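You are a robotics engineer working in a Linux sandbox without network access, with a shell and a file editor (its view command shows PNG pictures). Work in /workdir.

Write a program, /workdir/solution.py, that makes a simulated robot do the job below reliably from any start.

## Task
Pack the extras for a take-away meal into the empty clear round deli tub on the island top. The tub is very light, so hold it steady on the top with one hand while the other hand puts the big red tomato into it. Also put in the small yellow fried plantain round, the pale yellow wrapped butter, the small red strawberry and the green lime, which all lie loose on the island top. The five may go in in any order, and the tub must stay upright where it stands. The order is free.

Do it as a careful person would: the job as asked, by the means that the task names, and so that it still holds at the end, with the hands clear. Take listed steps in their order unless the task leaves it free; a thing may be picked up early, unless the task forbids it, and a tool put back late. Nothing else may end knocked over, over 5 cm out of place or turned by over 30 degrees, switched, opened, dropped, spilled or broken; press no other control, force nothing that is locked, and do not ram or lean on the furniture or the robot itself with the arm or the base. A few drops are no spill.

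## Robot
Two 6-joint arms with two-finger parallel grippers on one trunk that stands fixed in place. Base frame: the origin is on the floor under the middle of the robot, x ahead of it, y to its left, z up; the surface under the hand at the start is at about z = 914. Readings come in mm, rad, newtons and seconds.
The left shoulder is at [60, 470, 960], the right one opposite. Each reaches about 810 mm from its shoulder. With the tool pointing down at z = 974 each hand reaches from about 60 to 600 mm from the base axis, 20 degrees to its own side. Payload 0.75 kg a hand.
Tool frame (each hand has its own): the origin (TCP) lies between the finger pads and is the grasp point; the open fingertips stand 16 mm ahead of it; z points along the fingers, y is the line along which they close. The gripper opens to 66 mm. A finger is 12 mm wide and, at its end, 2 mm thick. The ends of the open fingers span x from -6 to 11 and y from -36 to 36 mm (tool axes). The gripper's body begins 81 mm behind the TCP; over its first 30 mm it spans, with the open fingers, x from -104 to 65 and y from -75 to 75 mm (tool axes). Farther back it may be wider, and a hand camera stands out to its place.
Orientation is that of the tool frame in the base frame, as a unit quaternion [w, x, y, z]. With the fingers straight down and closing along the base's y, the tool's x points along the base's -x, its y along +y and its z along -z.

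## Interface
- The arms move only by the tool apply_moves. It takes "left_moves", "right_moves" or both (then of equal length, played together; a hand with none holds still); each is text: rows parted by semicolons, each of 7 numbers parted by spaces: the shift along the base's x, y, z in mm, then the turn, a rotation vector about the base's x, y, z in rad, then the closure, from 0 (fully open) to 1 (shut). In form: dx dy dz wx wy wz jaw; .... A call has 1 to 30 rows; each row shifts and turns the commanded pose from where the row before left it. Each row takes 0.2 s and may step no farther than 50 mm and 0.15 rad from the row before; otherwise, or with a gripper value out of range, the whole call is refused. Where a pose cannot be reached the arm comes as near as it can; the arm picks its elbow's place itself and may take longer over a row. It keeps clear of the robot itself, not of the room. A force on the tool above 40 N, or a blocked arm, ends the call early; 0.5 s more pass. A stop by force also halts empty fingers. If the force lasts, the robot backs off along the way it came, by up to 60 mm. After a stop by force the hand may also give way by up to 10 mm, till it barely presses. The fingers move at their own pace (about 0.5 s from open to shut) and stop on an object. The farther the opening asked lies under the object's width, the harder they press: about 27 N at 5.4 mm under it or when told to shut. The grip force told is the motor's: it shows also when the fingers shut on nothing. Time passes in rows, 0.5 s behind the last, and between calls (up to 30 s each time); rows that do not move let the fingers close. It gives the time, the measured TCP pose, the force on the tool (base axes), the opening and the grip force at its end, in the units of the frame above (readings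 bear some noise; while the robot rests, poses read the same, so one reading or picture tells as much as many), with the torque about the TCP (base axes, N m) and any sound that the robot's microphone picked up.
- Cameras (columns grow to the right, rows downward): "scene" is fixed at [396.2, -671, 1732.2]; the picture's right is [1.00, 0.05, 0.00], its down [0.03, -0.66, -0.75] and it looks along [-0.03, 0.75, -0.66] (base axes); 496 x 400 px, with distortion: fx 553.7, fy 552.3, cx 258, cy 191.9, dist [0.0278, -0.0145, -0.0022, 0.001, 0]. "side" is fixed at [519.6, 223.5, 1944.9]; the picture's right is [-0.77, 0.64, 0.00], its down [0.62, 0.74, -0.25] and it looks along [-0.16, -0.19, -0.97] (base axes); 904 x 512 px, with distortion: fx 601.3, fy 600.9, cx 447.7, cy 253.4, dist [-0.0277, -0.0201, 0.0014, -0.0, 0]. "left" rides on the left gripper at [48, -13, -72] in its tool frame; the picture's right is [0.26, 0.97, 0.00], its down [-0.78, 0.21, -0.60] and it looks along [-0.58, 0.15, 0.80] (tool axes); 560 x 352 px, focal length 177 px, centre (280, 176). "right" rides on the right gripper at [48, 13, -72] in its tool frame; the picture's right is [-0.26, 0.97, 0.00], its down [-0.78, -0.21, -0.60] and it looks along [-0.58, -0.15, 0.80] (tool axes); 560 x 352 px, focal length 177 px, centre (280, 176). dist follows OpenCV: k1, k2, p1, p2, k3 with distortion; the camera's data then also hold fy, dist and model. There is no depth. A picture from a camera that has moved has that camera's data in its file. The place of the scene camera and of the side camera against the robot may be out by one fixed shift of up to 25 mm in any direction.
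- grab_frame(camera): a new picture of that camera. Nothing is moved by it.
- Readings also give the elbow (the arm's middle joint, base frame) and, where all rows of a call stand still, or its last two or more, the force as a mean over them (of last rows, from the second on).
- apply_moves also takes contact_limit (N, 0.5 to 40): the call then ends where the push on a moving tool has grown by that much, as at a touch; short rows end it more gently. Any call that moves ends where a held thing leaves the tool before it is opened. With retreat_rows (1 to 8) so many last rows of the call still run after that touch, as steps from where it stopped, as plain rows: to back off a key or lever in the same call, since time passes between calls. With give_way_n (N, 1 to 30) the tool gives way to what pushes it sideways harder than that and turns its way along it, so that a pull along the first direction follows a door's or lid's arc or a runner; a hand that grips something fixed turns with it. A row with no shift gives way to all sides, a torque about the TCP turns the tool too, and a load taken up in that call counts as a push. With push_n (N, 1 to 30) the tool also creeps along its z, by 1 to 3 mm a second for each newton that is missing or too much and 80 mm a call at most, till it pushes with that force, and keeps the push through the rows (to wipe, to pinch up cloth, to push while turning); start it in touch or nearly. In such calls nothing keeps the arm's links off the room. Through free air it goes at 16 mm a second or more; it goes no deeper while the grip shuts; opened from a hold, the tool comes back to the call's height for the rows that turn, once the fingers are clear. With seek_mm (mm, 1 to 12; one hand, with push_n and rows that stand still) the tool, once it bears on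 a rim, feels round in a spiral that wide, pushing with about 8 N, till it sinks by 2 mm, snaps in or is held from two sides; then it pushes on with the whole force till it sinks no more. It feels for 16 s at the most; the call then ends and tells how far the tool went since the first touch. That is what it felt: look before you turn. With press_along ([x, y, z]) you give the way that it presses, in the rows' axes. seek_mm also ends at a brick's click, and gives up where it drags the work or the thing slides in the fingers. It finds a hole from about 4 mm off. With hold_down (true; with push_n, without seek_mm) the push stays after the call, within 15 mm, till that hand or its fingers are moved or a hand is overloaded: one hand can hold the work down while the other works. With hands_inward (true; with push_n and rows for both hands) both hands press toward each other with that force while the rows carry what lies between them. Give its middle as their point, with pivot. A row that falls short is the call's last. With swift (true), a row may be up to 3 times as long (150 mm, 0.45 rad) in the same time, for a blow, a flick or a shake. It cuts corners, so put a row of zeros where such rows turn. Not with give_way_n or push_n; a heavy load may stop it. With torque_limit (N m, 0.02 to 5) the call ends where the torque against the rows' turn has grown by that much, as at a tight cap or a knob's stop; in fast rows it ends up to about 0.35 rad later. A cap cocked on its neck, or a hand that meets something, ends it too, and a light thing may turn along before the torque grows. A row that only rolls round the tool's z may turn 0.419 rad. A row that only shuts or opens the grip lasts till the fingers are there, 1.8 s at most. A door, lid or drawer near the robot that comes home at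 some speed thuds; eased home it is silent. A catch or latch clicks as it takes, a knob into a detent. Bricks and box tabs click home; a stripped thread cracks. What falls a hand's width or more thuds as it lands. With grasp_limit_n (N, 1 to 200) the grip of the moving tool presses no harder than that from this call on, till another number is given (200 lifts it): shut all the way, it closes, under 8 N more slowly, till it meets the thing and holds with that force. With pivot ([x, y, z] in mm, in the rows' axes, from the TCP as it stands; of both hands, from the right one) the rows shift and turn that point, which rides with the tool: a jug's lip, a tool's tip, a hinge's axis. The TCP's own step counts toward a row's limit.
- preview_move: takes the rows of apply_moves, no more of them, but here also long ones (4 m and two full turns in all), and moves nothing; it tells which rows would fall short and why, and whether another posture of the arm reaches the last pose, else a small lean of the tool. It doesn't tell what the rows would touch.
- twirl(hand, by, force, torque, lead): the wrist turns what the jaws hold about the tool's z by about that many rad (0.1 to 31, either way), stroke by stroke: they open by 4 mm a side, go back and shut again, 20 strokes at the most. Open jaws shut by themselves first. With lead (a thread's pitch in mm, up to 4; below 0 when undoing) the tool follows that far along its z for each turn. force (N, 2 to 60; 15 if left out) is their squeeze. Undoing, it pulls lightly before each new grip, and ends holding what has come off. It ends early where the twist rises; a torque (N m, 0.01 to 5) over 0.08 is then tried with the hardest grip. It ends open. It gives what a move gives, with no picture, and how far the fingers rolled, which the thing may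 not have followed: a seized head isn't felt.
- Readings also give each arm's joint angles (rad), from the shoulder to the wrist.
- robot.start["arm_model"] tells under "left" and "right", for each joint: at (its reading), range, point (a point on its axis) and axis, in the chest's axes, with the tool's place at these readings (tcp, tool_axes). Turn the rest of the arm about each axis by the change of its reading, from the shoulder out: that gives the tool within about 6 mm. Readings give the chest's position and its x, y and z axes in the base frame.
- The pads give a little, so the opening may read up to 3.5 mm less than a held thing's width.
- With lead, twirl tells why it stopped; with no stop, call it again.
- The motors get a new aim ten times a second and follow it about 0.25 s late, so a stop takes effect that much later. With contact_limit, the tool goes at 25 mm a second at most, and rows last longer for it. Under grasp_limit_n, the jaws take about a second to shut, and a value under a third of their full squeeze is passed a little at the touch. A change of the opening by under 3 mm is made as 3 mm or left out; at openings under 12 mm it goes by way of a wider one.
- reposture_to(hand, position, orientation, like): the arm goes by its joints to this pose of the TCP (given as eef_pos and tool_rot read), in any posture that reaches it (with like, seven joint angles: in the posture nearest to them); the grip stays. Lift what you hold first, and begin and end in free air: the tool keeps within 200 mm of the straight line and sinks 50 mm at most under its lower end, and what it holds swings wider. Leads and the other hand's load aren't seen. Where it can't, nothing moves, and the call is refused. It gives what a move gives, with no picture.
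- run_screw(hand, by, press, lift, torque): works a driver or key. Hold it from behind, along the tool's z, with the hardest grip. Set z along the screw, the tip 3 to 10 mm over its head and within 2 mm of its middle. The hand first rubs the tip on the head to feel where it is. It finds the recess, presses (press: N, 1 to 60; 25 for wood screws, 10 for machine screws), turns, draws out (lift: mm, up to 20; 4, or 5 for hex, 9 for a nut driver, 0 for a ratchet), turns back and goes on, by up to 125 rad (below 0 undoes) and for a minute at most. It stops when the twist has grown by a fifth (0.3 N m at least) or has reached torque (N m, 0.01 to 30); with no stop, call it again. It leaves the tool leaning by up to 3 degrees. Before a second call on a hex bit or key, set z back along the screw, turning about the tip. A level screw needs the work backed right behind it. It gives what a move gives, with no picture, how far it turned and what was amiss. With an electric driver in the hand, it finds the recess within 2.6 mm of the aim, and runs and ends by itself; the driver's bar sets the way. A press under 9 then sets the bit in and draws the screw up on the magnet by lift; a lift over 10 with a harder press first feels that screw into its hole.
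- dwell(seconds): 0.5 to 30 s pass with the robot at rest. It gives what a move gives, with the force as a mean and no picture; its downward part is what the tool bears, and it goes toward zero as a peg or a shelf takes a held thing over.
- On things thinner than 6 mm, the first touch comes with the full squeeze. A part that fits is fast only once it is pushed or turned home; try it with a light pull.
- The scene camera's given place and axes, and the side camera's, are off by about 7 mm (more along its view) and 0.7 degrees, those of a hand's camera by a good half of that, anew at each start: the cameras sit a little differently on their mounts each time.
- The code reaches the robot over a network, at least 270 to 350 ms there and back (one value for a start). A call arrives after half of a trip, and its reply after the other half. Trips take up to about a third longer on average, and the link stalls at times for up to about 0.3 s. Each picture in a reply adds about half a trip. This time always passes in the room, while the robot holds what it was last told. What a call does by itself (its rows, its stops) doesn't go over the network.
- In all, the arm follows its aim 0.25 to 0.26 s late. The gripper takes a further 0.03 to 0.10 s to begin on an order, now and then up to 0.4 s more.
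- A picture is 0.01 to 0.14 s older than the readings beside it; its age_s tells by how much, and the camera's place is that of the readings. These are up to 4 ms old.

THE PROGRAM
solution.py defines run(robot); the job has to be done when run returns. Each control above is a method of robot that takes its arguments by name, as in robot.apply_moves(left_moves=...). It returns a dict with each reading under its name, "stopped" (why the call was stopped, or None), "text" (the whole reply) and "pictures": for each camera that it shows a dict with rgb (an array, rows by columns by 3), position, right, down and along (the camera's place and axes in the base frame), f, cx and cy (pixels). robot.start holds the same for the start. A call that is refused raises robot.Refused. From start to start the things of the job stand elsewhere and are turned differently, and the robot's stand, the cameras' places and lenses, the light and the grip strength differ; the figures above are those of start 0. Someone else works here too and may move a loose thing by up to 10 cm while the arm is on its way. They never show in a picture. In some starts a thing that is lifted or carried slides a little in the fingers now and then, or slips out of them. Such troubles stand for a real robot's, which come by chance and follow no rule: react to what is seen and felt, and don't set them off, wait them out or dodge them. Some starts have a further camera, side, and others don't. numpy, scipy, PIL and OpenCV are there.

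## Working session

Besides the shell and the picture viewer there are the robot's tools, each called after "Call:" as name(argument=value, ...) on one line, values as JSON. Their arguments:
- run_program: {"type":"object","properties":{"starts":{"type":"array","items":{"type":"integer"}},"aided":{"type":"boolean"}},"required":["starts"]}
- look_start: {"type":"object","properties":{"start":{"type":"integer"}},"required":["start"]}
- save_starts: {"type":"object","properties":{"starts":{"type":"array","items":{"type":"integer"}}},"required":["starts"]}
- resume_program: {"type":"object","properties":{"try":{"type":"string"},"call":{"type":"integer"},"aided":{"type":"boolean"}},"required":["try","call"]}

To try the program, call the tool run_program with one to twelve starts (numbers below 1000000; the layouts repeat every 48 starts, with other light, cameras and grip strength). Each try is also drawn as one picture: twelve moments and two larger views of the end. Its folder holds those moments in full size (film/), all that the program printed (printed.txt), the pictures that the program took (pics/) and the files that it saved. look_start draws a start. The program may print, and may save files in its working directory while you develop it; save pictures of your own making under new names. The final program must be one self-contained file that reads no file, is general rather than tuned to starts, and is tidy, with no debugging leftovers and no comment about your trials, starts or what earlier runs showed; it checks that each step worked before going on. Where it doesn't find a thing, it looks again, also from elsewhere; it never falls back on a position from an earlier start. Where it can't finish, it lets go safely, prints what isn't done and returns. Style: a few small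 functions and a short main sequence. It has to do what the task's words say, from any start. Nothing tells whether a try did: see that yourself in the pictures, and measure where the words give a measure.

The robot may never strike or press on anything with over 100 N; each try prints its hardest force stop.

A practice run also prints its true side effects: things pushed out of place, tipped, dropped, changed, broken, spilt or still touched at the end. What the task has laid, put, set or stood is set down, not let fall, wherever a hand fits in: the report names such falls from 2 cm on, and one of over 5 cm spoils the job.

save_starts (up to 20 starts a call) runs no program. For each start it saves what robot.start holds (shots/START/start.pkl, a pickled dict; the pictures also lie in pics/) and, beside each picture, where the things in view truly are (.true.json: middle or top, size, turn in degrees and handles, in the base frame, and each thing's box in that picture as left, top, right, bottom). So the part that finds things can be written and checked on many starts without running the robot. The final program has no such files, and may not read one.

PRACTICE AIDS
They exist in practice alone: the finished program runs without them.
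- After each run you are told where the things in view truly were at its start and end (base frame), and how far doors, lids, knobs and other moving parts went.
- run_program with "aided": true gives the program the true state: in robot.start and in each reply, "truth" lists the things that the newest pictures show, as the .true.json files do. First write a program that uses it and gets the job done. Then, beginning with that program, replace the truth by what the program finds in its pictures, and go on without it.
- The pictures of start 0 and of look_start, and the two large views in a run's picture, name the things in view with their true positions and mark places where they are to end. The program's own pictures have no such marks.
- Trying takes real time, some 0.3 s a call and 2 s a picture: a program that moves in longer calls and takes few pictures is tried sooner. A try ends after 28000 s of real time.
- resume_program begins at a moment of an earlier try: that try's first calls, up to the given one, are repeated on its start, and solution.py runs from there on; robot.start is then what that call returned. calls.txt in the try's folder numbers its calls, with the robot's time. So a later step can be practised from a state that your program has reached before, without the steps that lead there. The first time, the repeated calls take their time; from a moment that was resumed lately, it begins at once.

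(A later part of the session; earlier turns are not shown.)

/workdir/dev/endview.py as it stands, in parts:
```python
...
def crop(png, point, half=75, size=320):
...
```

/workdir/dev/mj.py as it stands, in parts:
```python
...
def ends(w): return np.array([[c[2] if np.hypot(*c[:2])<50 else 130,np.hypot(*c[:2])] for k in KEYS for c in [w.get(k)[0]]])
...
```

```bash
cd /workdir; for d in runs/043*; do echo "$d: $(wc -c < $d/printed.txt) bytes printed; push_n calls $(grep -c push_n $d/calls.txt)"; cat $d/printed.txt; done; ls runs/043_start493775 runs/043_start493775/film; cat dev/endview.py | head -20
```

```text
runs/043_start106231: 0 bytes printed; push_n calls 0
runs/043_start202105: 0 bytes printed; push_n calls 0
runs/043_start229805: 0 bytes printed; push_n calls 0
runs/043_start409449: 0 bytes printed; push_n calls 0
runs/043_start493775: 0 bytes printed; push_n calls 0
runs/043_start579596: 0 bytes printed; push_n calls 0
runs/043_start615548: 0 bytes printed; push_n calls 0
runs/043_start632098: 0 bytes printed; push_n calls 0
runs/043_start638798: 0 bytes printed; push_n calls 0
runs/043_start695734: 0 bytes printed; push_n calls 0
runs/043_start861864: 0 bytes printed; push_n calls 0
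runs/043_start934070: 0 bytes printed; push_n calls 0
runs/043_start493775:
calls.txt
film
film.png
pics
printed.txt
solution.py

runs/043_start493775/film:
00_0s.png
01_44s.png
02_62s.png
03_95s.png
04_117s.png
05_152s.png
06_183s.png
07_246s.png
08_273s.png
09_341s.png
10_382s.png
11_422s.png
import sys, glob, json, re, numpy as np, cv2
# crops round the tub from the last pictures of a run
def crop(png, point, half=75, size=320):
    d=json.load(open(png[:-4]+'.json'))
    im=cv2.imread(png)
    R=np.c_[d['right'],d['down'],d['along']]
    s=(np.array(point)-np.array(d['position']))@R
    if s[2]<20: return None
    u,v=d['f']*s[0]/s[2]+d['cx'], d['f']*s[1]/s[2]+d['cy']
    r=d['f']*half/s[2]
    if not(0<u<im.shape[1] and 0<v<im.shape[0]): return None
    M=np.array([[2*r/size,0,u-r],[0,2*r/size,v-r]])
    out=cv2.warpAffine(im,M,(size,size),flags=cv2.INTER_CUBIC|cv2.WARP_INVERSE_MAP)
    cv2.putText(out,png.split('/')[-3][-8:]+' '+png.split('/')[-1][:-4],(3,14),0,0.45,(255,0,0),1)
    return out
rows=[]
args=sys.argv[2:]
for a in args:
    run,x,y=a.split(',')
    pics=sorted(glob.glob(f'/workdir/runs/{run}/pics/*.png'))
```

View /workdir/runs/043_start493775/film.png

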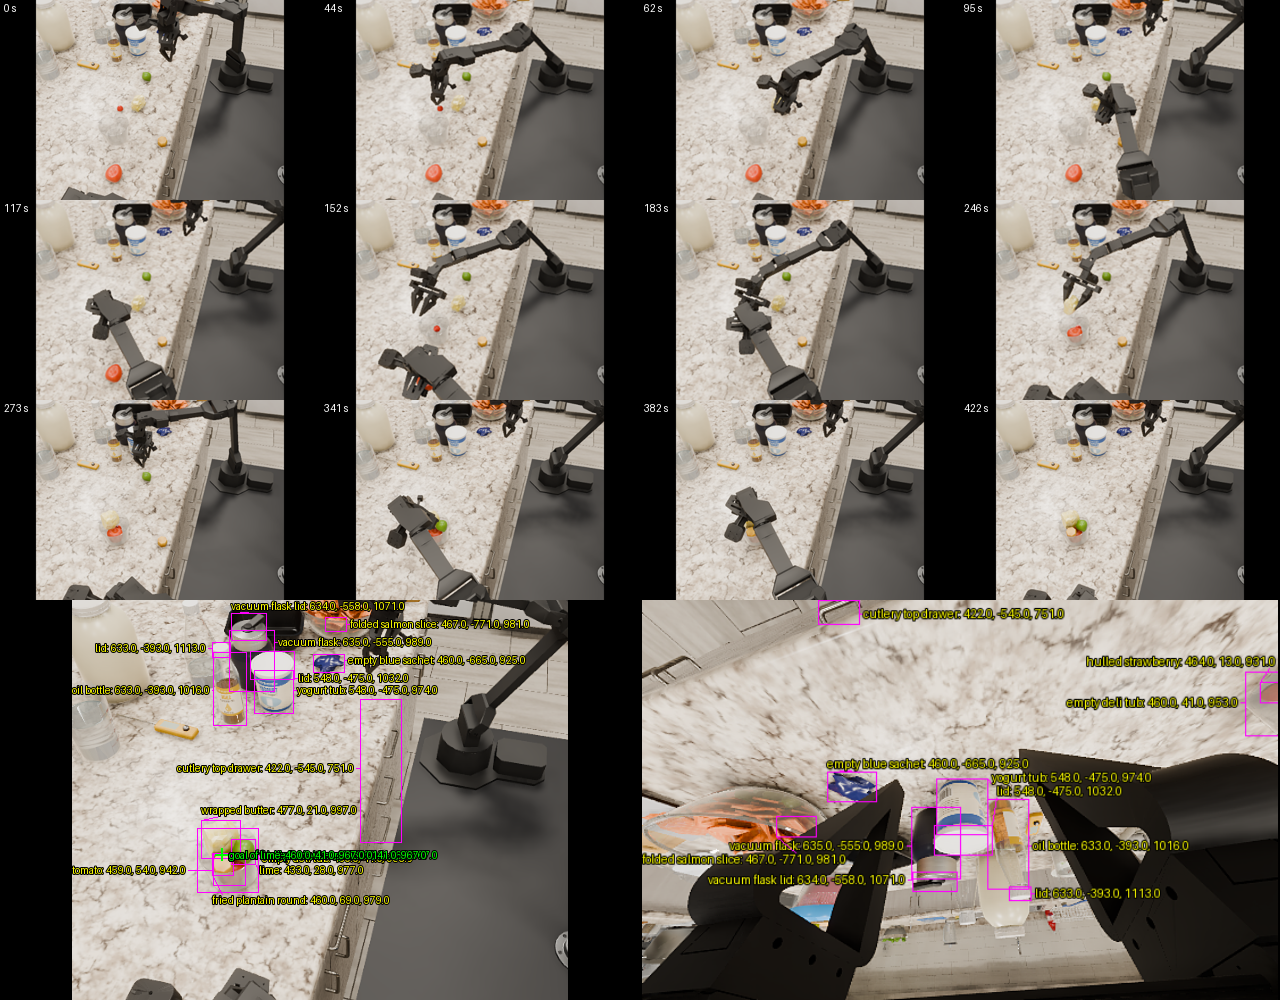

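Call:
run_program(starts=[883571,802039,165288,545514,724514,820201,474050,726441,596409,507247,571615,409513], aided=false)

```text
start 883571: the program ran to its end; ended at 372 s after 209 calls; force stops 0; side effects: none; picture: runs/044_start883571/film.png
truly, at the start (base frame, mm): empty deli tub middle [464.0, -59.0, 953.0], turned 85.0 degrees; tomato middle [302.0, 196.0, 938.0], turned -174.0 degrees; fried plantain round middle [320.0, 13.0, 928.0], turned 156.0 degrees; wrapped butter middle [440.0, -180.0, 945.0], turned 94.0 degrees; hulled strawberry middle [622.0, -241.0, 927.0], turned 102.0 degrees; lime middle [395.0, -325.0, 933.0], turned -29.0 degrees; kitchen scale tare button middle [594.0, 405.0, 933.0], slid to -0.0 (shut 0.0, open 2.0); lid middle [633.0, -443.0, 1113.0], turned -170.0 degrees; kitchen timer start button middle [566.0, 731.0, 948.0], slid to -0.0 (shut 0.0, open 3.0); lid middle [548.0, -525.0, 1032.0], turned 180.0 degrees
truly, at the end (base frame, mm): empty deli tub middle [467.0, -50.0, 953.0], turned 83.0 degrees; tomato middle [476.0, -62.0, 949.0], turned 14.0 degrees; fried plantain round middle [464.0, -79.0, 982.0], turned 81.0 degrees; wrapped butter middle [447.0, -35.0, 978.0], turned 57.0 degrees; hulled strawberry middle [488.0, -31.0, 931.0], turned 133.0 degrees; lime middle [495.0, -53.0, 990.0], turned -26.0 degrees; lid middle [548.0, -525.0, 1032.0], turned 180.0 degrees; yogurt tub middle [548.0, -525.0, 974.0], turned 180.0 degrees; lid middle [633.0, -443.0, 1113.0], turned -170.0 degrees; kitchen scale tare button middle [594.0, 405.0, 933.0], slid to -0.0 (shut 0.0, open 2.0); oil bottle middle [633.0, -443.0, 1016.0], turned -170.0 degrees; vacuum flask lid middle [633.0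, -608.0, 1071.0], turned 155.0 degrees; empty blue sachet middle [460.0, -715.0, 925.0], turned -150.0 degrees; vacuum flask middle [635.0, -605.0, 989.0], turned 155.0 degrees; cutlery top drawer middle [421.0, -595.0, 751.0], slid to 0.0 (shut 0.0, open 298.0); kitchen scale middle [680.0, 460.0, 923.0], turned -90.0 degrees
truly, parts that move: kitchen scale tare button slides from 0 (shut) to 2 (open) mm: -0 at the start, -0 to -0 on the way, -0 at the end; kitchen timer start button slides from 0 (shut) to 3 (open) mm: -0 at the start, -0 to -0 on the way, -0 at the end; lunch box drawer slides from 0 (shut) to 298 (open) mm: 0 at the start, 0 to 0 on the way, 0 at the end; probe thermometer on button slides from 0 (shut) to 3 (open) mm: -0 at the start, -0 to -0 on the way, -0 at the end; cutlery top drawer slides from 0 (shut) to 298 (open) mm: 0 at the start, 0 to 0 on the way, 0 at the end

start 802039: the program ran to its end; ended at 406 s after 216 calls; force stops 0; side effects: none; picture: runs/044_start802039/film.png
truly, at the start (base frame, mm): empty deli tub middle [529.0, -35.0, 953.0], turned -169.0 degrees; tomato middle [375.0, 58.0, 938.0], turned 90.0 degrees; fried plantain round middle [322.0, -114.0, 928.0], turned -49.0 degrees; wrapped butter middle [403.0, -176.0, 945.0], turned -8.0 degrees; hulled strawberry middle [667.0, -239.0, 927.0], turned 49.0 degrees; lime middle [432.0, -375.0, 933.0], turned 140.0 degrees; lid middle [598.0, -525.0, 1032.0], turned 180.0 degrees; lid middle [683.0, -443.0, 1113.0], turned -170.0 degrees; yogurt tub middle [598.0, -525.0, 974.0], turned 180.0 degrees
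truly, at the end (base frame, mm): empty deli tub middle [522.0, -29.0, 953.0], turned -156.0 degrees; tomato middle [528.0, -43.0, 942.0], turned -15.0 degrees; fried plantain round middle [540.0, 5.0, 1004.0], turned -174.0 degrees; wrapped butter middle [498.0, -32.0, 983.0], turned 145.0 degrees; hulled strawberry middle [532.0, -2.0, 933.0], turned -51.0 degrees; lime middle [547.0, -22.0, 979.0], turned 166.0 degrees; lid middle [598.0, -525.0, 1032.0], turned 180.0 degrees; yogurt tub middle [598.0, -525.0, 974.0], turned 180.0 degrees; lid middle [683.0, -443.0, 1113.0], turned -170.0 degrees; oil bottle middle [683.0, -443.0, 1016.0], turned -170.0 degrees; empty blue sachet middle [510.0, -715.0, 925.0], turned -150.0 degrees; vacuum flask lid middle [684.0, -608.0, 1071.0], turned 155.0 degrees
truly, parts that move: lunch box drawer slides from 0 (shut) to 298 (open) mm: 0 at the start, 0 to 0 on the way, 0 at the end; kitchen scale tare button slides from 0 (shut) to 2 (open) mm: -0 at the start, -0 to -0 on the way, -0 at the end; probe thermometer on button slides from 0 (shut) to 3 (open) mm: -0 at the start, -0 to -0 on the way, -0 at the end; cutlery top drawer slides from 0 (shut) to 298 (open) mm: 0 at the start, 0 to 0 on the way, 0 at the end

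start 165288: the program ran to its end; ended at 441 s after 239 calls; force stops 0; side effects: none; picture: runs/044_start165288/film.png
truly, at the start (base frame, mm): empty deli tub middle [468.0, -20.0, 953.0], turned 78.0 degrees; tomato middle [401.0, 212.0, 938.0], turned 165.0 degrees; fried plantain round middle [286.0, 48.0, 928.0], turned 169.0 degrees; wrapped butter middle [345.0, -88.0, 945.0], turned -105.0 degrees; hulled strawberry middle [460.0, -241.0, 927.0], turned 172.0 degrees; lime middle [305.0, -203.0, 933.0], turned 12.0 degrees; kitchen scale tare button middle [594.0, 405.0, 933.0], slid to -0.0 (shut 0.0, open 2.0)
truly, at the end (base frame, mm): empty deli tub middle [471.0, -11.0, 953.0], turned 73.0 degrees; tomato middle [465.0, -24.0, 942.0], turned 140.0 degrees; fried plantain round middle [491.0, -32.0, 977.0], turned 149.0 degrees; wrapped butter middle [474.0, 13.0, 972.0], turned -5.0 degrees; hulled strawberry middle [497.0, 0.0, 933.0], turned -147.0 degrees; lime middle [449.0, -26.0, 984.0], turned 90.0 degrees; lid middle [548.0, -525.0, 1032.0], turned 180.0 degrees; yogurt tub middle [548.0, -525.0, 974.0], turned 180.0 degrees; lid middle [633.0, -443.0, 1113.0], turned -170.0 degrees; kitchen scale tare button middle [594.0, 405.0, 933.0], slid to -0.0 (shut 0.0, open 2.0); oil bottle middle [633.0, -443.0, 1016.0], turned -170.0 degrees; vacuum flask lid middle [634.0, -608.0, 1071.0], turned 155.0 degrees; empty blue sachet middle [460.0, -715.0, 925.0], turned -150.0 degrees; vacuum flask middle [635.0, -605.0, 989.0], turned 155.0 degrees; kitchen scale middle [680.0, 460.0, 923.0], turned -90.0 degrees; cutlery top drawer middle [422.0, -595.0, 751.0], slid to 0.0 (shut 0.0, open 298.0)
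truly, parts that move: kitchen scale tare button slides from 0 (shut) to 2 (open) mm: -0 at the start, -0 to -0 on the way, -0 at the end; lunch box drawer slides from 0 (shut) to 298 (open) mm: 0 at the start, 0 to 0 on the way, 0 at the end; probe thermometer on button slides from 0 (shut) to 3 (open) mm: -0 at the start, -0 to -0 on the way, -0 at the end; cutlery top drawer slides from 0 (shut) to 298 (open) mm: 0 at the start, 0 to 0 on the way, 0 at the end
Setback: the butter is not between the fingers

start 545514: the program ran to its end; ended at 359 s after 208 calls; force stops 0; side effects: none; picture: runs/044_start545514/film.png
truly, at the start (base frame, mm): empty deli tub middle [453.0, 144.0, 953.0], turned 74.0 degrees; tomato middle [339.0, 317.0, 938.0], turned 50.0 degrees; fried plantain round middle [321.0, 193.0, 928.0], turned -120.0 degrees; wrapped butter middle [279.0, -31.0, 945.0], turned -8.0 degrees; hulled strawberry middle [488.0, 2.0, 927.0], turned -173.0 degrees; lime middle [347.0, -193.0, 933.0], turned -63.0 degrees; lid middle [548.0, -475.0, 1032.0], turned 180.0 degrees; yogurt tub middle [548.0, -475.0, 974.0], turned 180.0 degrees; lid middle [633.0, -393.0, 1113.0], turned -170.0 degrees; empty blue sachet middle [460.0, -665.0, 925.0], turned -150.0 degrees; vacuum flask lid middle [634.0, -558.0, 1071.0], turned 155.0 degrees; oil bottle middle [633.0, -393.0, 1016.0], turned -170.0 degrees; folded salmon slice middle [467.0, -771.0, 981.0], turned 85.0 degrees; vacuum flask middle [635.0, -555.0, 989.0], turned 155.0 degrees; folded salmon slice middle [411.0, -798.0, 979.0], turned 163.0 degrees; folded salmon slice middle [445.0, -809.0, 987.0], turned 108.0 degrees
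truly, at the end (base frame, mm): empty deli tub middle [454.0, 144.0, 953.0], turned 67.0 degrees; tomato middle [443.0, 136.0, 942.0], turned -43.0 degrees; fried plantain round middle [427.0, 132.0, 978.0], turned -148.0 degrees; wrapped butter middle [467.0, 162.0, 970.0], turned -21.0 degrees; hulled strawberry middle [483.0, 147.0, 933.0], turned -168.0 degrees; lime middle [466.0, 113.0, 1000.0], turned -36.0 degrees; lid middle [548.0, -475.0, 1032.0], turned 180.0 degrees; yogurt tub middle [548.0, -475.0, 974.0], turned 180.0 degrees; lid middle [633.0, -393.0, 1113.0], turned -170.0 degrees; oil bottle middle [633.0, -393.0, 1016.0], turned -170.0 degrees; empty blue sachet middle [460.0, -665.0, 925.0], turned -150.0 degrees; kitchen scale tare button middle [594.0, 455.0, 933.0], slid to -0.0 (shut 0.0, open 2.0); vacuum flask lid middle [634.0, -558.0, 1071.0], turned 155.0 degrees; vacuum flask middle [635.0, -555.0, 989.0], turned 155.0 degrees; cutlery top drawer middle [422.0, -545.0, 751.0], slid to 0.0 (shut 0.0, open 298.0); folded salmon slice middle [467.0, -771.0, 981.0], turned 85.0 degrees
truly, parts that move: lunch box drawer slides from 0 (shut) to 298 (open) mm: 0 at the start, 0 to 0 on the way, 0 at the end; kitchen scale tare button slides from 0 (shut) to 2 (open) mm: -0 at the start, -0 to -0 on the way, -0 at the end; probe thermometer on button slides from 0 (shut) to 3 (open) mm: -0 at the start, -0 to -0 on the way, -0 at the end; cutlery top drawer slides from 0 (shut) to 298 (open) mm: 0 at the start, 0 to 0 on the way, 0 at the end; linen top drawer slides from 0 (shut) to 298 (open) mm: -0 at the start, -0 to -0 on the way, -0 at the end

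start 724514: the program ran to its end; ended at 384 s after 214 calls; force stops 0; side effects: none; picture: runs/044_start724514/film.png
truly, at the start (base frame, mm): empty deli tub middle [444.0, 72.0, 953.0], turned 38.0 degrees; tomato middle [374.0, 337.0, 938.0], turned -173.0 degrees; fried plantain round middle [292.0, 125.0, 928.0], turned 158.0 degrees; wrapped butter middle [343.0, -70.0, 945.0], turned -46.0 degrees; hulled strawberry middle [544.0, -149.0, 927.0], turned 125.0 degrees; lime middle [465.0, -211.0, 933.0], turned 51.0 degrees; lid middle [548.0, -425.0, 1032.0], turned 180.0 degrees; yogurt tub middle [548.0, -425.0, 974.0], turned 180.0 degrees; empty blue sachet middle [460.0, -615.0, 925.0], turned -150.0 degrees; vacuum flask lid middle [634.0, -508.0, 1071.0], turned 155.0 degrees; folded salmon slice middle [411.0, -748.0, 979.0], turned 163.0 degrees; folded salmon slice middle [467.0, -721.0, 981.0], turned 85.0 degrees; lid middle [633.0, -343.0, 1113.0], turned -170.0 degrees; folded salmon slice middle [422.0, -752.0, 956.0], turned 127.0 degrees; folded salmon slice middle [391.0, -791.0, 981.0], turned 164.0 degrees; vacuum flask middle [635.0, -505.0, 989.0], turned 155.0 degrees
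truly, at the end (base frame, mm): empty deli tub middle [444.0, 74.0, 953.0], turned 37.0 degrees; tomato middle [433.0, 82.0, 942.0], turned 120.0 degrees; fried plantain round middle [416.0, 69.0, 976.0], turned 84.0 degrees; wrapped butter middle [455.0, 51.0, 996.0], turned 139.0 degrees; hulled strawberry middle [472.0, 68.0, 931.0], turned 150.0 degrees; lime middle [451.0, 100.0, 983.0], turned 2.0 degrees; lid middle [548.0, -425.0, 1032.0], turned 180.0 degrees; yogurt tub middle [548.0, -425.0, 974.0], turned 180.0 degrees; empty blue sachet middle [460.0, -615.0, 925.0], turned -150.0 degrees; lid middle [633.0, -343.0, 1113.0], turned -170.0 degrees; vacuum flask lid middle [634.0, -508.0, 1071.0], turned 155.0 degrees; kitchen scale tare button middle [594.0, 505.0, 933.0], slid to -0.0 (shut 0.0, open 2.0); oil bottle middle [633.0, -343.0, 1016.0], turned -170.0 degrees; folded salmon slice middle [467.0, -721.0, 981.0], turned 85.0 degrees; folded salmon slice middle [411.0, -748.0, 979.0], turned 163.0 degrees; vacuum flask middle [635.0, -505.0, 989.0], turned 155.0 degrees
truly, parts that move: lunch box drawer slides from 0 (shut) to 298 (open) mm: 0 at the start, 0 to 0 on the way, 0 at the end; kitchen scale tare button slides from 0 (shut) to 2 (open) mm: -0 at the start, -0 to -0 on the way, -0 at the end; probe thermometer on button slides from 0 (shut) to 3 (open) mm: -0 at the start, -0 to -0 on the way, -0 at the end; cutlery top drawer slides from 0 (shut) to 298 (open) mm: 0 at the start, 0 to 0 on the way, 0 at the end; linen top drawer slides from 0 (shut) to 298 (open) mm: -0 at the start, -0 to -0 on the way, -0 at the end

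start 820201: the program ran to its end; ended at 471 s after 269 calls; force stops 0; side effects: none; picture: runs/044_start820201/film.png
truly, at the start (base frame, mm): empty deli tub middle [495.0, 97.0, 953.0], turned 75.0 degrees; tomato middle [347.0, 146.0, 938.0], turned 61.0 degrees; fried plantain round middle [386.0, -4.0, 928.0], turned 43.0 degrees; wrapped butter middle [373.0, -199.0, 945.0], turned -78.0 degrees; hulled strawberry middle [627.0, -273.0, 927.0], turned 80.0 degrees; lime middle [463.0, -303.0, 933.0], turned -53.0 degrees; kitchen timer dial middle [630.0, 668.0, 954.0], turned to 0.0 degrees (shut 0.0, open 270.0)
truly, at the end (base frame, mm): empty deli tub middle [503.0, 105.0, 953.0], turned 66.0 degrees; tomato middle [493.0, 115.0, 942.0], turned 164.0 degrees; fried plantain round middle [484.0, 127.0, 993.0], turned -73.0 degrees; wrapped butter middle [495.0, 81.0, 992.0], turned -117.0 degrees; hulled strawberry middle [529.0, 98.0, 931.0], turned 143.0 degrees; lime middle [520.0, 129.0, 980.0], turned 90.0 degrees; lid middle [598.0, -625.0, 1032.0], turned 180.0 degrees; yogurt tub middle [598.0, -625.0, 974.0], turned 180.0 degrees; lid middle [683.0, -543.0, 1113.0], turned -170.0 degrees; kitchen scale tare button middle [644.0, 305.0, 933.0], slid to -0.0 (shut 0.0, open 2.0); oil bottle middle [683.0, -543.0, 1016.0], turned -170.0 degrees
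truly, parts that move: kitchen timer dial turns from 0 (shut) to 270 (open) degrees: 0 at the start, 0 to 0 on the way, 0 at the end; kitchen scale tare button slides from 0 (shut) to 2 (open) mm: -0 at the start, -0 to -0 on the way, -0 at the end; lunch box drawer slides from 0 (shut) to 298 (open) mm: 0 at the start, 0 to 0 on the way, 0 at the end; probe thermometer on button slides from 0 (shut) to 3 (open) mm: -0 at the start, -0 to -0 on the way, -0 at the end; linen top drawer slides from 0 (shut) to 298 (open) mm: -0 at the start, -0 to -0 on the way, -0 at the end; cutlery top drawer slides from 0 (shut) to 298 (open) mm: 0 at the start, 0 to 0 on the way, 0 at the end

start 474050: the program ran to its end; ended at 421 s after 246 calls; force stops 0; side effects: none; picture: runs/044_start474050/film.png
truly, at the start (base frame, mm): empty deli tub middle [444.0, 72.0, 953.0], turned 38.0 degrees; tomato middle [374.0, 337.0, 938.0], turned -173.0 degrees; fried plantain round middle [292.0, 125.0, 928.0], turned 158.0 degrees; wrapped butter middle [343.0, -70.0, 945.0], turned -46.0 degrees; hulled strawberry middle [544.0, -149.0, 927.0], turned 125.0 degrees; lime middle [465.0, -211.0, 933.0], turned 51.0 degrees; lid middle [633.0, -343.0, 1113.0], turned -170.0 degrees; lunch box drawer middle [423.0, 85.0, 768.0], slid to 0.0 (shut 0.0, open 298.0); lid middle [548.0, -425.0, 1032.0], turned 180.0 degrees
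truly, at the end (base frame, mm): empty deli tub middle [438.0, 60.0, 953.0], turned 28.0 degrees; tomato middle [431.0, 71.0, 942.0], turned 151.0 degrees; fried plantain round middle [438.0, 88.0, 979.0], turned -118.0 degrees; wrapped butter middle [458.0, 39.0, 998.0], turned 166.0 degrees; hulled strawberry middle [465.0, 49.0, 931.0], turned 121.0 degrees; lime middle [418.0, 47.0, 977.0], turned 88.0 degrees; lid middle [548.0, -425.0, 1032.0], turned 180.0 degrees; yogurt tub middle [548.0, -425.0, 974.0], turned 180.0 degrees; empty blue sachet middle [460.0, -615.0, 925.0], turned -150.0 degrees; lid middle [633.0, -343.0, 1113.0], turned -170.0 degrees; vacuum flask lid middle [634.0, -508.0, 1071.0], turned 155.0 degrees; kitchen scale tare button middle [594.0, 505.0, 933.0], slid to -0.0 (shut 0.0, open 2.0); oil bottle middle [633.0, -343.0, 1016.0], turned -170.0 degrees; folded salmon slice middle [467.0, -721.0, 981.0], turned 85.0 degrees; folded salmon slice middle [411.0, -748.0, 979.0], turned 163.0 degrees; vacuum flask middle [635.0, -505.0, 989.0], turned 155.0 degrees
truly, parts that move: lunch box drawer slides from 0 (shut) to 298 (open) mm: 0 at the start, 0 to 0 on the way, 0 at the end; kitchen scale tare button slides from 0 (shut) to 2 (open) mm: -0 at the start, -0 to -0 on the way, -0 at the end; probe thermometer on button slides from 0 (shut) to 3 (open) mm: -0 at the start, -0 to -0 on the way, -0 at the end; cutlery top drawer slides from 0 (shut) to 298 (open) mm: 0 at the start, 0 to 0 on the way, 0 at the end
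Setback: the strawberry slipped from the fingers

start 726441: the program ran to its end; ended at 379 s after 217 calls; force stops 0; side effects: none; picture: runs/044_start726441/film.png
truly, at the start (base frame, mm): empty deli tub middle [515.0, 90.0, 953.0], turned -3.0 degrees; tomato middle [416.0, 319.0, 938.0], turned -175.0 degrees; fried plantain round middle [355.0, 54.0, 928.0], turned 155.0 degrees; wrapped butter middle [335.0, -175.0, 945.0], turned 18.0 degrees; hulled strawberry middle [623.0, -32.0, 927.0], turned 165.0 degrees; lime middle [524.0, -332.0, 933.0], turned 121.0 degrees
truly, at the end (base frame, mm): empty deli tub middle [506.0, 91.0, 953.0], turned -3.0 degrees; tomato middle [513.0, 101.0, 942.0], turned -67.0 degrees; fried plantain round middle [502.0, 118.0, 989.0], turned 179.0 degrees; wrapped butter middle [488.0, 73.0, 973.0], turned 134.0 degrees; hulled strawberry middle [527.0, 68.0, 933.0], turned 133.0 degrees; lime middle [533.0, 93.0, 985.0], turned 152.0 degrees; lid middle [598.0, -475.0, 1032.0], turned 180.0 degrees; yogurt tub middle [598.0, -475.0, 974.0], turned 180.0 degrees; empty blue sachet middle [510.0, -665.0, 925.0], turned -150.0 degrees; lid middle [683.0, -393.0, 1113.0], turned -170.0 degrees; kitchen scale tare button middle [644.0, 455.0, 933.0], slid to -0.0 (shut 0.0, open 2.0); oil bottle middle [683.0, -393.0, 1016.0], turned -170.0 degrees; vacuum flask lid middle [683.0, -558.0, 1071.0], turned 155.0 degrees; cutlery top drawer middle [472.0, -545.0, 751.0], slid to 0.0 (shut 0.0, open 298.0); folded salmon slice middle [460.0, -798.0, 979.0], turned 163.0 degrees; vacuum flask middle [685.0, -555.0, 989.0], turned 155.0 degrees
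truly, parts that move: lunch box drawer slides from 0 (shut) to 298 (open) mm: 0 at the start, 0 to 0 on the way, 0 at the end; kitchen scale tare button slides from 0 (shut) to 2 (open) mm: -0 at the start, -0 to -0 on the way, -0 at the end; probe thermometer on button slides from 0 (shut) to 3 (open) mm: -0 at the start, -0 to -0 on the way, -0 at the end; cutlery top drawer slides from 0 (shut) to 298 (open) mm: 0 at the start, 0 to 0 on the way, 0 at the end

start 596409: the program ran to its end; ended at 414 s after 240 calls; force stops 0; side effects: none; picture: runs/044_start596409/film.png
truly, at the start (base frame, mm): empty deli tub middle [515.0, 90.0, 953.0], turned -3.0 degrees; tomato middle [416.0, 319.0, 938.0], turned -175.0 degrees; fried plantain round middle [355.0, 54.0, 928.0], turned 155.0 degrees; wrapped butter middle [335.0, -175.0, 945.0], turned 18.0 degrees; hulled strawberry middle [623.0, -32.0, 927.0], turned 165.0 degrees; lime middle [524.0, -331.0, 933.0], turned 121.0 degrees; lid middle [598.0, -475.0, 1032.0], turned 180.0 degrees; yogurt tub middle [598.0, -475.0, 974.0], turned 180.0 degrees; empty blue sachet middle [510.0, -665.0, 925.0], turned -150.0 degrees; lid middle [683.0, -393.0, 1113.0], turned -170.0 degrees; vacuum flask lid middle [684.0, -558.0, 1071.0], turned 155.0 degrees; kitchen scale tare button middle [644.0, 455.0, 933.0], slid to -0.0 (shut 0.0, open 2.0); folded salmon slice middle [517.0, -771.0, 981.0], turned 85.0 degrees; oil bottle middle [683.0, -393.0, 1016.0], turned -170.0 degrees; folded salmon slice middle [495.0, -809.0, 987.0], turned 108.0 degrees; vacuum flask middle [685.0, -555.0, 989.0], turned 155.0 degrees
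truly, at the end (base frame, mm): empty deli tub middle [506.0, 101.0, 953.0], turned 5.0 degrees; tomato middle [490.0, 108.0, 947.0], turned 74.0 degrees; fried plantain round middle [501.0, 130.0, 980.0], turned 83.0 degrees; wrapped butter middle [526.0, 85.0, 983.0], turned -108.0 degrees; hulled strawberry middle [529.0, 82.0, 931.0], turned 133.0 degrees; lime middle [482.0, 85.0, 990.0], turned 158.0 degrees; lid middle [598.0, -475.0, 1032.0], turned 180.0 degrees; yogurt tub middle [598.0, -475.0, 974.0], turned 180.0 degrees; lid middle [683.0, -393.0, 1113.0], turned -170.0 degrees; empty blue sachet middle [510.0, -665.0, 925.0], turned -150.0 degrees; kitchen scale tare button middle [644.0, 455.0, 933.0], slid to -0.0 (shut 0.0, open 2.0); oil bottle middle [683.0, -393.0, 1016.0], turned -170.0 degrees; vacuum flask lid middle [684.0, -558.0, 1071.0], turned 155.0 degrees; cutlery top drawer middle [472.0, -545.0, 751.0], slid to 0.0 (shut 0.0, open 298.0); folded salmon slice middle [461.0, -798.0, 979.0], turned 163.0 degrees; vacuum flask middle [685.0, -555.0, 989.0], turned 155.0 degrees
truly, parts that move: kitchen scale tare button slides from 0 (shut) to 2 (open) mm: -0 at the start, -0 to -0 on the way, -0 at the end; lunch box drawer slides from 0 (shut) to 298 (open) mm: 0 at the start, 0 to 0 on the way, 0 at the end; probe thermometer on button slides from 0 (shut) to 3 (open) mm: -0 at the start, -0 to -0 on the way, -0 at the end; cutlery top drawer slides from 0 (shut) to 298 (open) mm: 0 at the start, 0 to 0 on the way, 0 at the end; linen top drawer slides from 0 (shut) to 298 (open) mm: -0 at the start, -0 to -0 on the way, -0 at the end

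start 507247: the program ran to its end; ended at 399 s after 220 calls; force stops 0; side effects: none; picture: runs/044_start507247/film.png
truly, at the start (base frame, mm): empty deli tub middle [516.0, 111.0, 953.0], turned -134.0 degrees; tomato middle [458.0, 323.0, 938.0], turned 46.0 degrees; fried plantain round middle [478.0, -52.0, 928.0], turned -173.0 degrees; wrapped butter middle [375.0, -50.0, 945.0], turned -149.0 degrees; hulled strawberry middle [587.0, -139.0, 927.0], turned 12.0 degrees; lime middle [415.0, -320.0, 933.0], turned -17.0 degrees
truly, at the end (base frame, mm): empty deli tub middle [521.0, 103.0, 953.0], turned -137.0 degrees; tomato middle [511.0, 116.0, 942.0], turned 161.0 degrees; fried plantain round middle [526.0, 131.0, 977.0], turned -147.0 degrees; wrapped butter middle [530.0, 79.0, 986.0], turned -133.0 degrees; hulled strawberry middle [523.0, 73.0, 930.0], turned 177.0 degrees; lime middle [497.0, 99.0, 980.0], turned -44.0 degrees; lid middle [598.0, -425.0, 1032.0], turned 180.0 degrees; yogurt tub middle [598.0, -425.0, 974.0], turned 180.0 degrees; empty blue sachet middle [510.0, -615.0, 925.0], turned -150.0 degrees; lid middle [683.0, -343.0, 1113.0], turned -170.0 degrees; folded salmon slice middle [461.0, -748.0, 979.0], turned 163.0 degrees; folded salmon slice middle [517.0, -721.0, 981.0], turned 85.0 degrees; vacuum flask lid middle [683.0, -508.0, 1071.0], turned 155.0 degrees; kitchen scale tare button middle [644.0, 505.0, 933.0], slid to -0.0 (shut 0.0, open 2.0); folded salmon slice middle [472.0, -752.0, 956.0], turned 127.0 degrees; oil bottle middle [683.0, -343.0, 1016.0], turned -170.0 degrees
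truly, parts that move: lunch box drawer slides from 0 (shut) to 298 (open) mm: 0 at the start, 0 to 0 on the way, 0 at the end; kitchen scale tare button slides from 0 (shut) to 2 (open) mm: -0 at the start, -0 to -0 on the way, -0 at the end; probe thermometer on button slides from 0 (shut) to 3 (open) mm: -0 at the start, -0 to -0 on the way, -0 at the end; cutlery top drawer slides from 0 (shut) to 298 (open) mm: 0 at the start, 0 to 0 on the way, 0 at the end

start 571615: the program ran to its end; ended at 430 s after 235 calls; force stops 0; side effects: none; picture: runs/044_start571615/film.png
truly, at the start (base frame, mm): empty deli tub middle [516.0, 111.0, 953.0], turned -134.0 degrees; tomato middle [458.0, 323.0, 938.0], turned 46.0 degrees; fried plantain round middle [478.0, -52.0, 928.0], turned -173.0 degrees; wrapped butter middle [375.0, -50.0, 945.0], turned -149.0 degrees; hulled strawberry middle [587.0, -139.0, 927.0], turned 12.0 degrees; lime middle [415.0, -320.0, 933.0], turned -17.0 degrees; kitchen scale tare button middle [644.0, 505.0, 933.0], slid to -0.0 (shut 0.0, open 2.0)
truly, at the end (base frame, mm): empty deli tub middle [506.0, 106.0, 953.0], turned -132.0 degrees; tomato middle [496.0, 95.0, 946.0], turned -34.0 degrees; fried plantain round middle [518.0, 82.0, 976.0], turned 176.0 degrees; wrapped butter middle [516.0, 133.0, 988.0], turned 88.0 degrees; hulled strawberry middle [535.0, 105.0, 931.0], turned 60.0 degrees; lime middle [479.0, 104.0, 993.0], turned 15.0 degrees; lid middle [598.0, -425.0, 1032.0], turned 180.0 degrees; yogurt tub middle [598.0, -425.0, 974.0], turned 180.0 degrees; empty blue sachet middle [510.0, -615.0, 925.0], turned -150.0 degrees; folded salmon slice middle [461.0, -748.0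, 979.0], turned 163.0 degrees; lid middle [683.0, -343.0, 1113.0], turned -170.0 degrees; vacuum flask lid middle [683.0, -508.0, 1071.0], turned 155.0 degrees; kitchen scale tare button middle [644.0, 505.0, 933.0], slid to -0.0 (shut 0.0, open 2.0); folded salmon slice middle [472.0, -752.0, 956.0], turned 127.0 degrees; oil bottle middle [683.0, -343.0, 1016.0], turned -170.0 degrees; cutlery top drawer middle [472.0, -495.0, 751.0], slid to 0.0 (shut 0.0, open 298.0)
truly, parts that move: kitchen scale tare button slides from 0 (shut) to 2 (open) mm: -0 at the start, -0 to -0 on the way, -0 at the end; lunch box drawer slides from 0 (shut) to 298 (open) mm: 0 at the start, 0 to 0 on the way, 0 at the end; probe thermometer on button slides from 0 (shut) to 3 (open) mm: -0 at the start, -0 to -0 on the way, -0 at the end; cutlery top drawer slides from 0 (shut) to 298 (open) mm: 0 at the start, 0 to 0 on the way, 0 at the end

start 409513: the program ran to its end; ended at 454 s after 242 calls; force stops 0; side effects: none; picture: runs/044_start409513/film.png
truly, at the start (base frame, mm): empty deli tub middle [495.0, 97.0, 953.0], turned 75.0 degrees; tomato middle [347.0, 146.0, 938.0], turned 61.0 degrees; fried plantain round middle [386.0, -4.0, 928.0], turned 43.0 degrees; wrapped butter middle [373.0, -199.0, 945.0], turned -78.0 degrees; hulled strawberry middle [627.0, -273.0, 927.0], turned 80.0 degrees; lime middle [463.0, -302.0, 933.0], turned -53.0 degrees; kitchen timer start button middle [616.0, 631.0, 948.0], slid to -0.0 (shut 0.0, open 3.0); kitchen timer dial middle [630.0, 668.0, 954.0], turned to 0.0 degrees (shut 0.0, open 270.0)
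truly, at the end (base frame, mm): empty deli tub middle [491.0, 95.0, 953.0], turned 67.0 degrees; tomato middle [499.0, 105.0, 946.0], turned -47.0 degrees; fried plantain round middle [480.0, 122.0, 984.0], turned 175.0 degrees; wrapped butter middle [512.0, 76.0, 998.0], turned -104.0 degrees; hulled strawberry middle [474.0, 74.0, 930.0], turned 83.0 degrees; lime middle [466.0, 79.0, 972.0], turned -62.0 degrees; lid middle [598.0, -625.0, 1032.0], turned 180.0 degrees; yogurt tub middle [598.0, -625.0, 974.0], turned 180.0 degrees; lid middle [683.0, -543.0, 1113.0], turned -170.0 degrees; kitchen scale tare button middle [644.0, 305.0, 933.0], slid to -0.0 (shut 0.0, open 2.0); kitchen timer start button middle [616.0, 631.0, 948.0], slid to -0.0 (shut 0.0, open 3.0); oil bottle middle [683.0, -543.0, 1016.0], turned -170.0 degrees
truly, parts that move: kitchen timer start button slides from 0 (shut) to 3 (open) mm: -0 at the start, -0 to -0 on the way, -0 at the end; kitchen timer dial turns from 0 (shut) to 270 (open) degrees: 0 at the start, 0 to 0 on the way, 0 at the end; kitchen scale tare button slides from 0 (shut) to 2 (open) mm: -0 at the start, -0 to -0 on the way, -0 at the end; lunch box drawer slides from 0 (shut) to 298 (open) mm: 0 at the start, 0 to 0 on the way, 0 at the end; probe thermometer on button slides from 0 (shut) to 3 (open) mm: -0 at the start, -0 to -0 on the way, -0 at the end; linen top drawer slides from 0 (shut) to 298 (open) mm: -0 at the start, -0 to -0 on the way, -0 at the end
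Setback: the butter is out of reach
```

```bash
cd /workdir; md5sum solution.py dev/final_043.py runs/044_start802039/solution.py; sed -n 20,40p dev/endview.py; for n in 802039 545514 409513; do ls runs/044_start$n/pics | grep png | tail -22 | tr '\n' ' '; echo; done
cat > dev/q3.py <<'EOF'
import glob, json, numpy as np, cv2
exec(open('/workdir/dev/endview.py').read().split('rows=[]')[0])
rows=[]
for n,x,y in ((802039,522,-29),(545514,454,144),(409513,491,95)):
    pics=sorted(glob.glob(f'/workdir/runs/044_start{n}/pics/*.png'))
    cs=[c for p in pics[-16:] if (c:=crop(p,[x,y,985],85,256)) is not None]
    cs=(cs[-9:-7]+cs[-3:]) if len(cs)>=9 else cs[-5:]
    rows.append(np.hstack(cs+[cs[0]*0]*(5-len(cs))))
cv2.imwrite('/tmp/ends.png',np.vstack(rows))
EOF
python3 dev/q3.py
```

```text
992ff9fb720aea00783da6f1fa2b6f39  solution.py
992ff9fb720aea00783da6f1fa2b6f39  dev/final_043.py
992ff9fb720aea00783da6f1fa2b6f39  runs/044_start802039/solution.py
    pics=sorted(glob.glob(f'/workdir/runs/{run}/pics/*.png'))
    sc=[i for i,p in enumerate(pics) if 'scene' in p]
    sel=[pics[sc[-1]]]+[pics[sc[-2]-1]]+pics[sc[-1]+1:]
    cs=[c for c in (crop(p,[float(x),float(y),985],85) for p in sel) if c is not None]
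    cs=[cs[0],cs[1],cs[3] if len(cs)>3 else cs[-1],cs[-2]]
    rows.append(np.hstack(cs))
cv2.imwrite(sys.argv[1],np.vstack(rows))
167_scene.png 180_right.png 181_scene.png 183_right.png 184_scene.png 186_right.png 195_right.png 196_scene.png 206_right.png 207_scene.png 209_right.png 221_right.png 222_scene.png 227_scene.png 229_left.png 231_left.png 233_left.png 235_left.png 238_right.png 241_right.png 243_right.png 245_right.png 
158_scene.png 170_left.png 171_scene.png 173_left.png 187_left.png 188_scene.png 190_left.png 191_scene.png 193_left.png 202_left.png 203_scene.png 213_left.png 214_scene.png 219_scene.png 221_left.png 223_left.png 225_left.png 227_left.png 231_right.png 233_right.png 235_right.png 237_right.png 
205_scene.png 207_right.png 216_right.png 217_scene.png 228_right.png 229_scene.png 233_left.png 234_scene.png 236_left.png 244_left.png 245_scene.png 256_left.png 257_scene.png 259_scene.png 261_left.png 263_left.png 265_left.png 267_left.png 270_right.png 272_right.png 275_right.png 277_right.png 
```

View /tmp/ends.png

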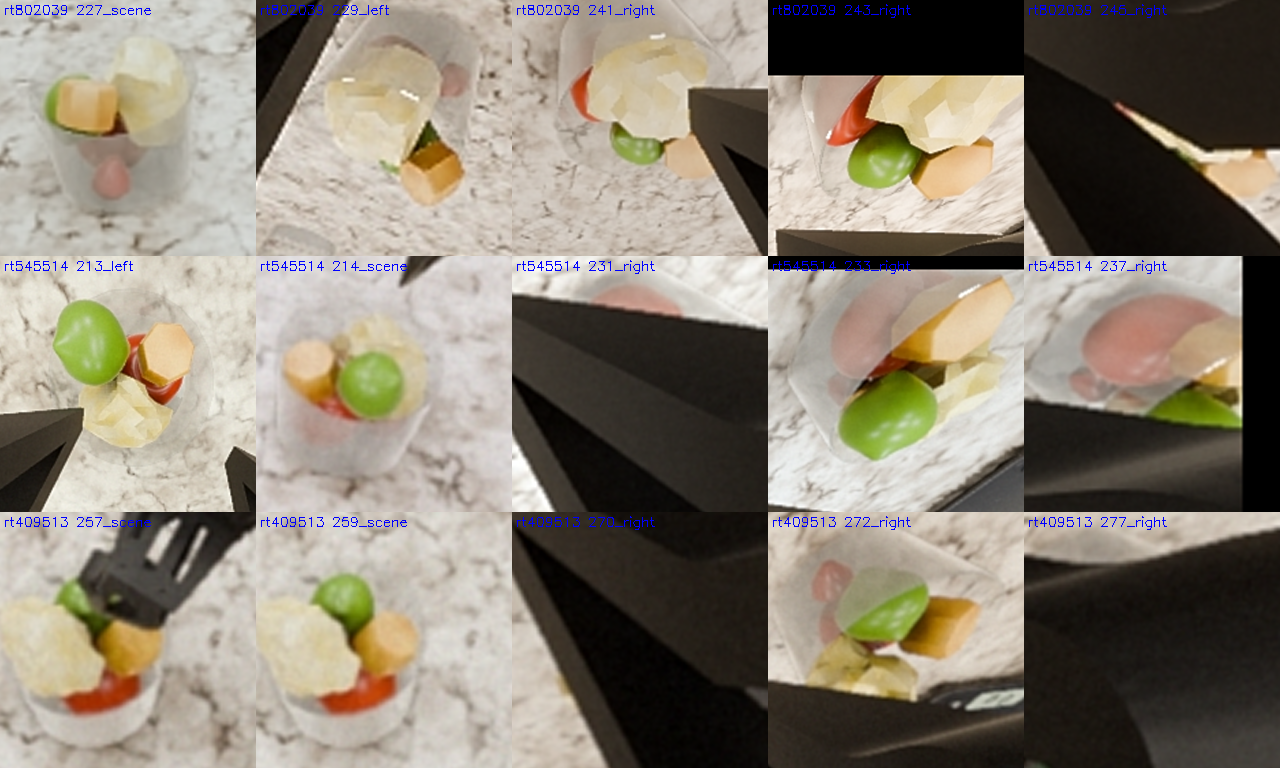

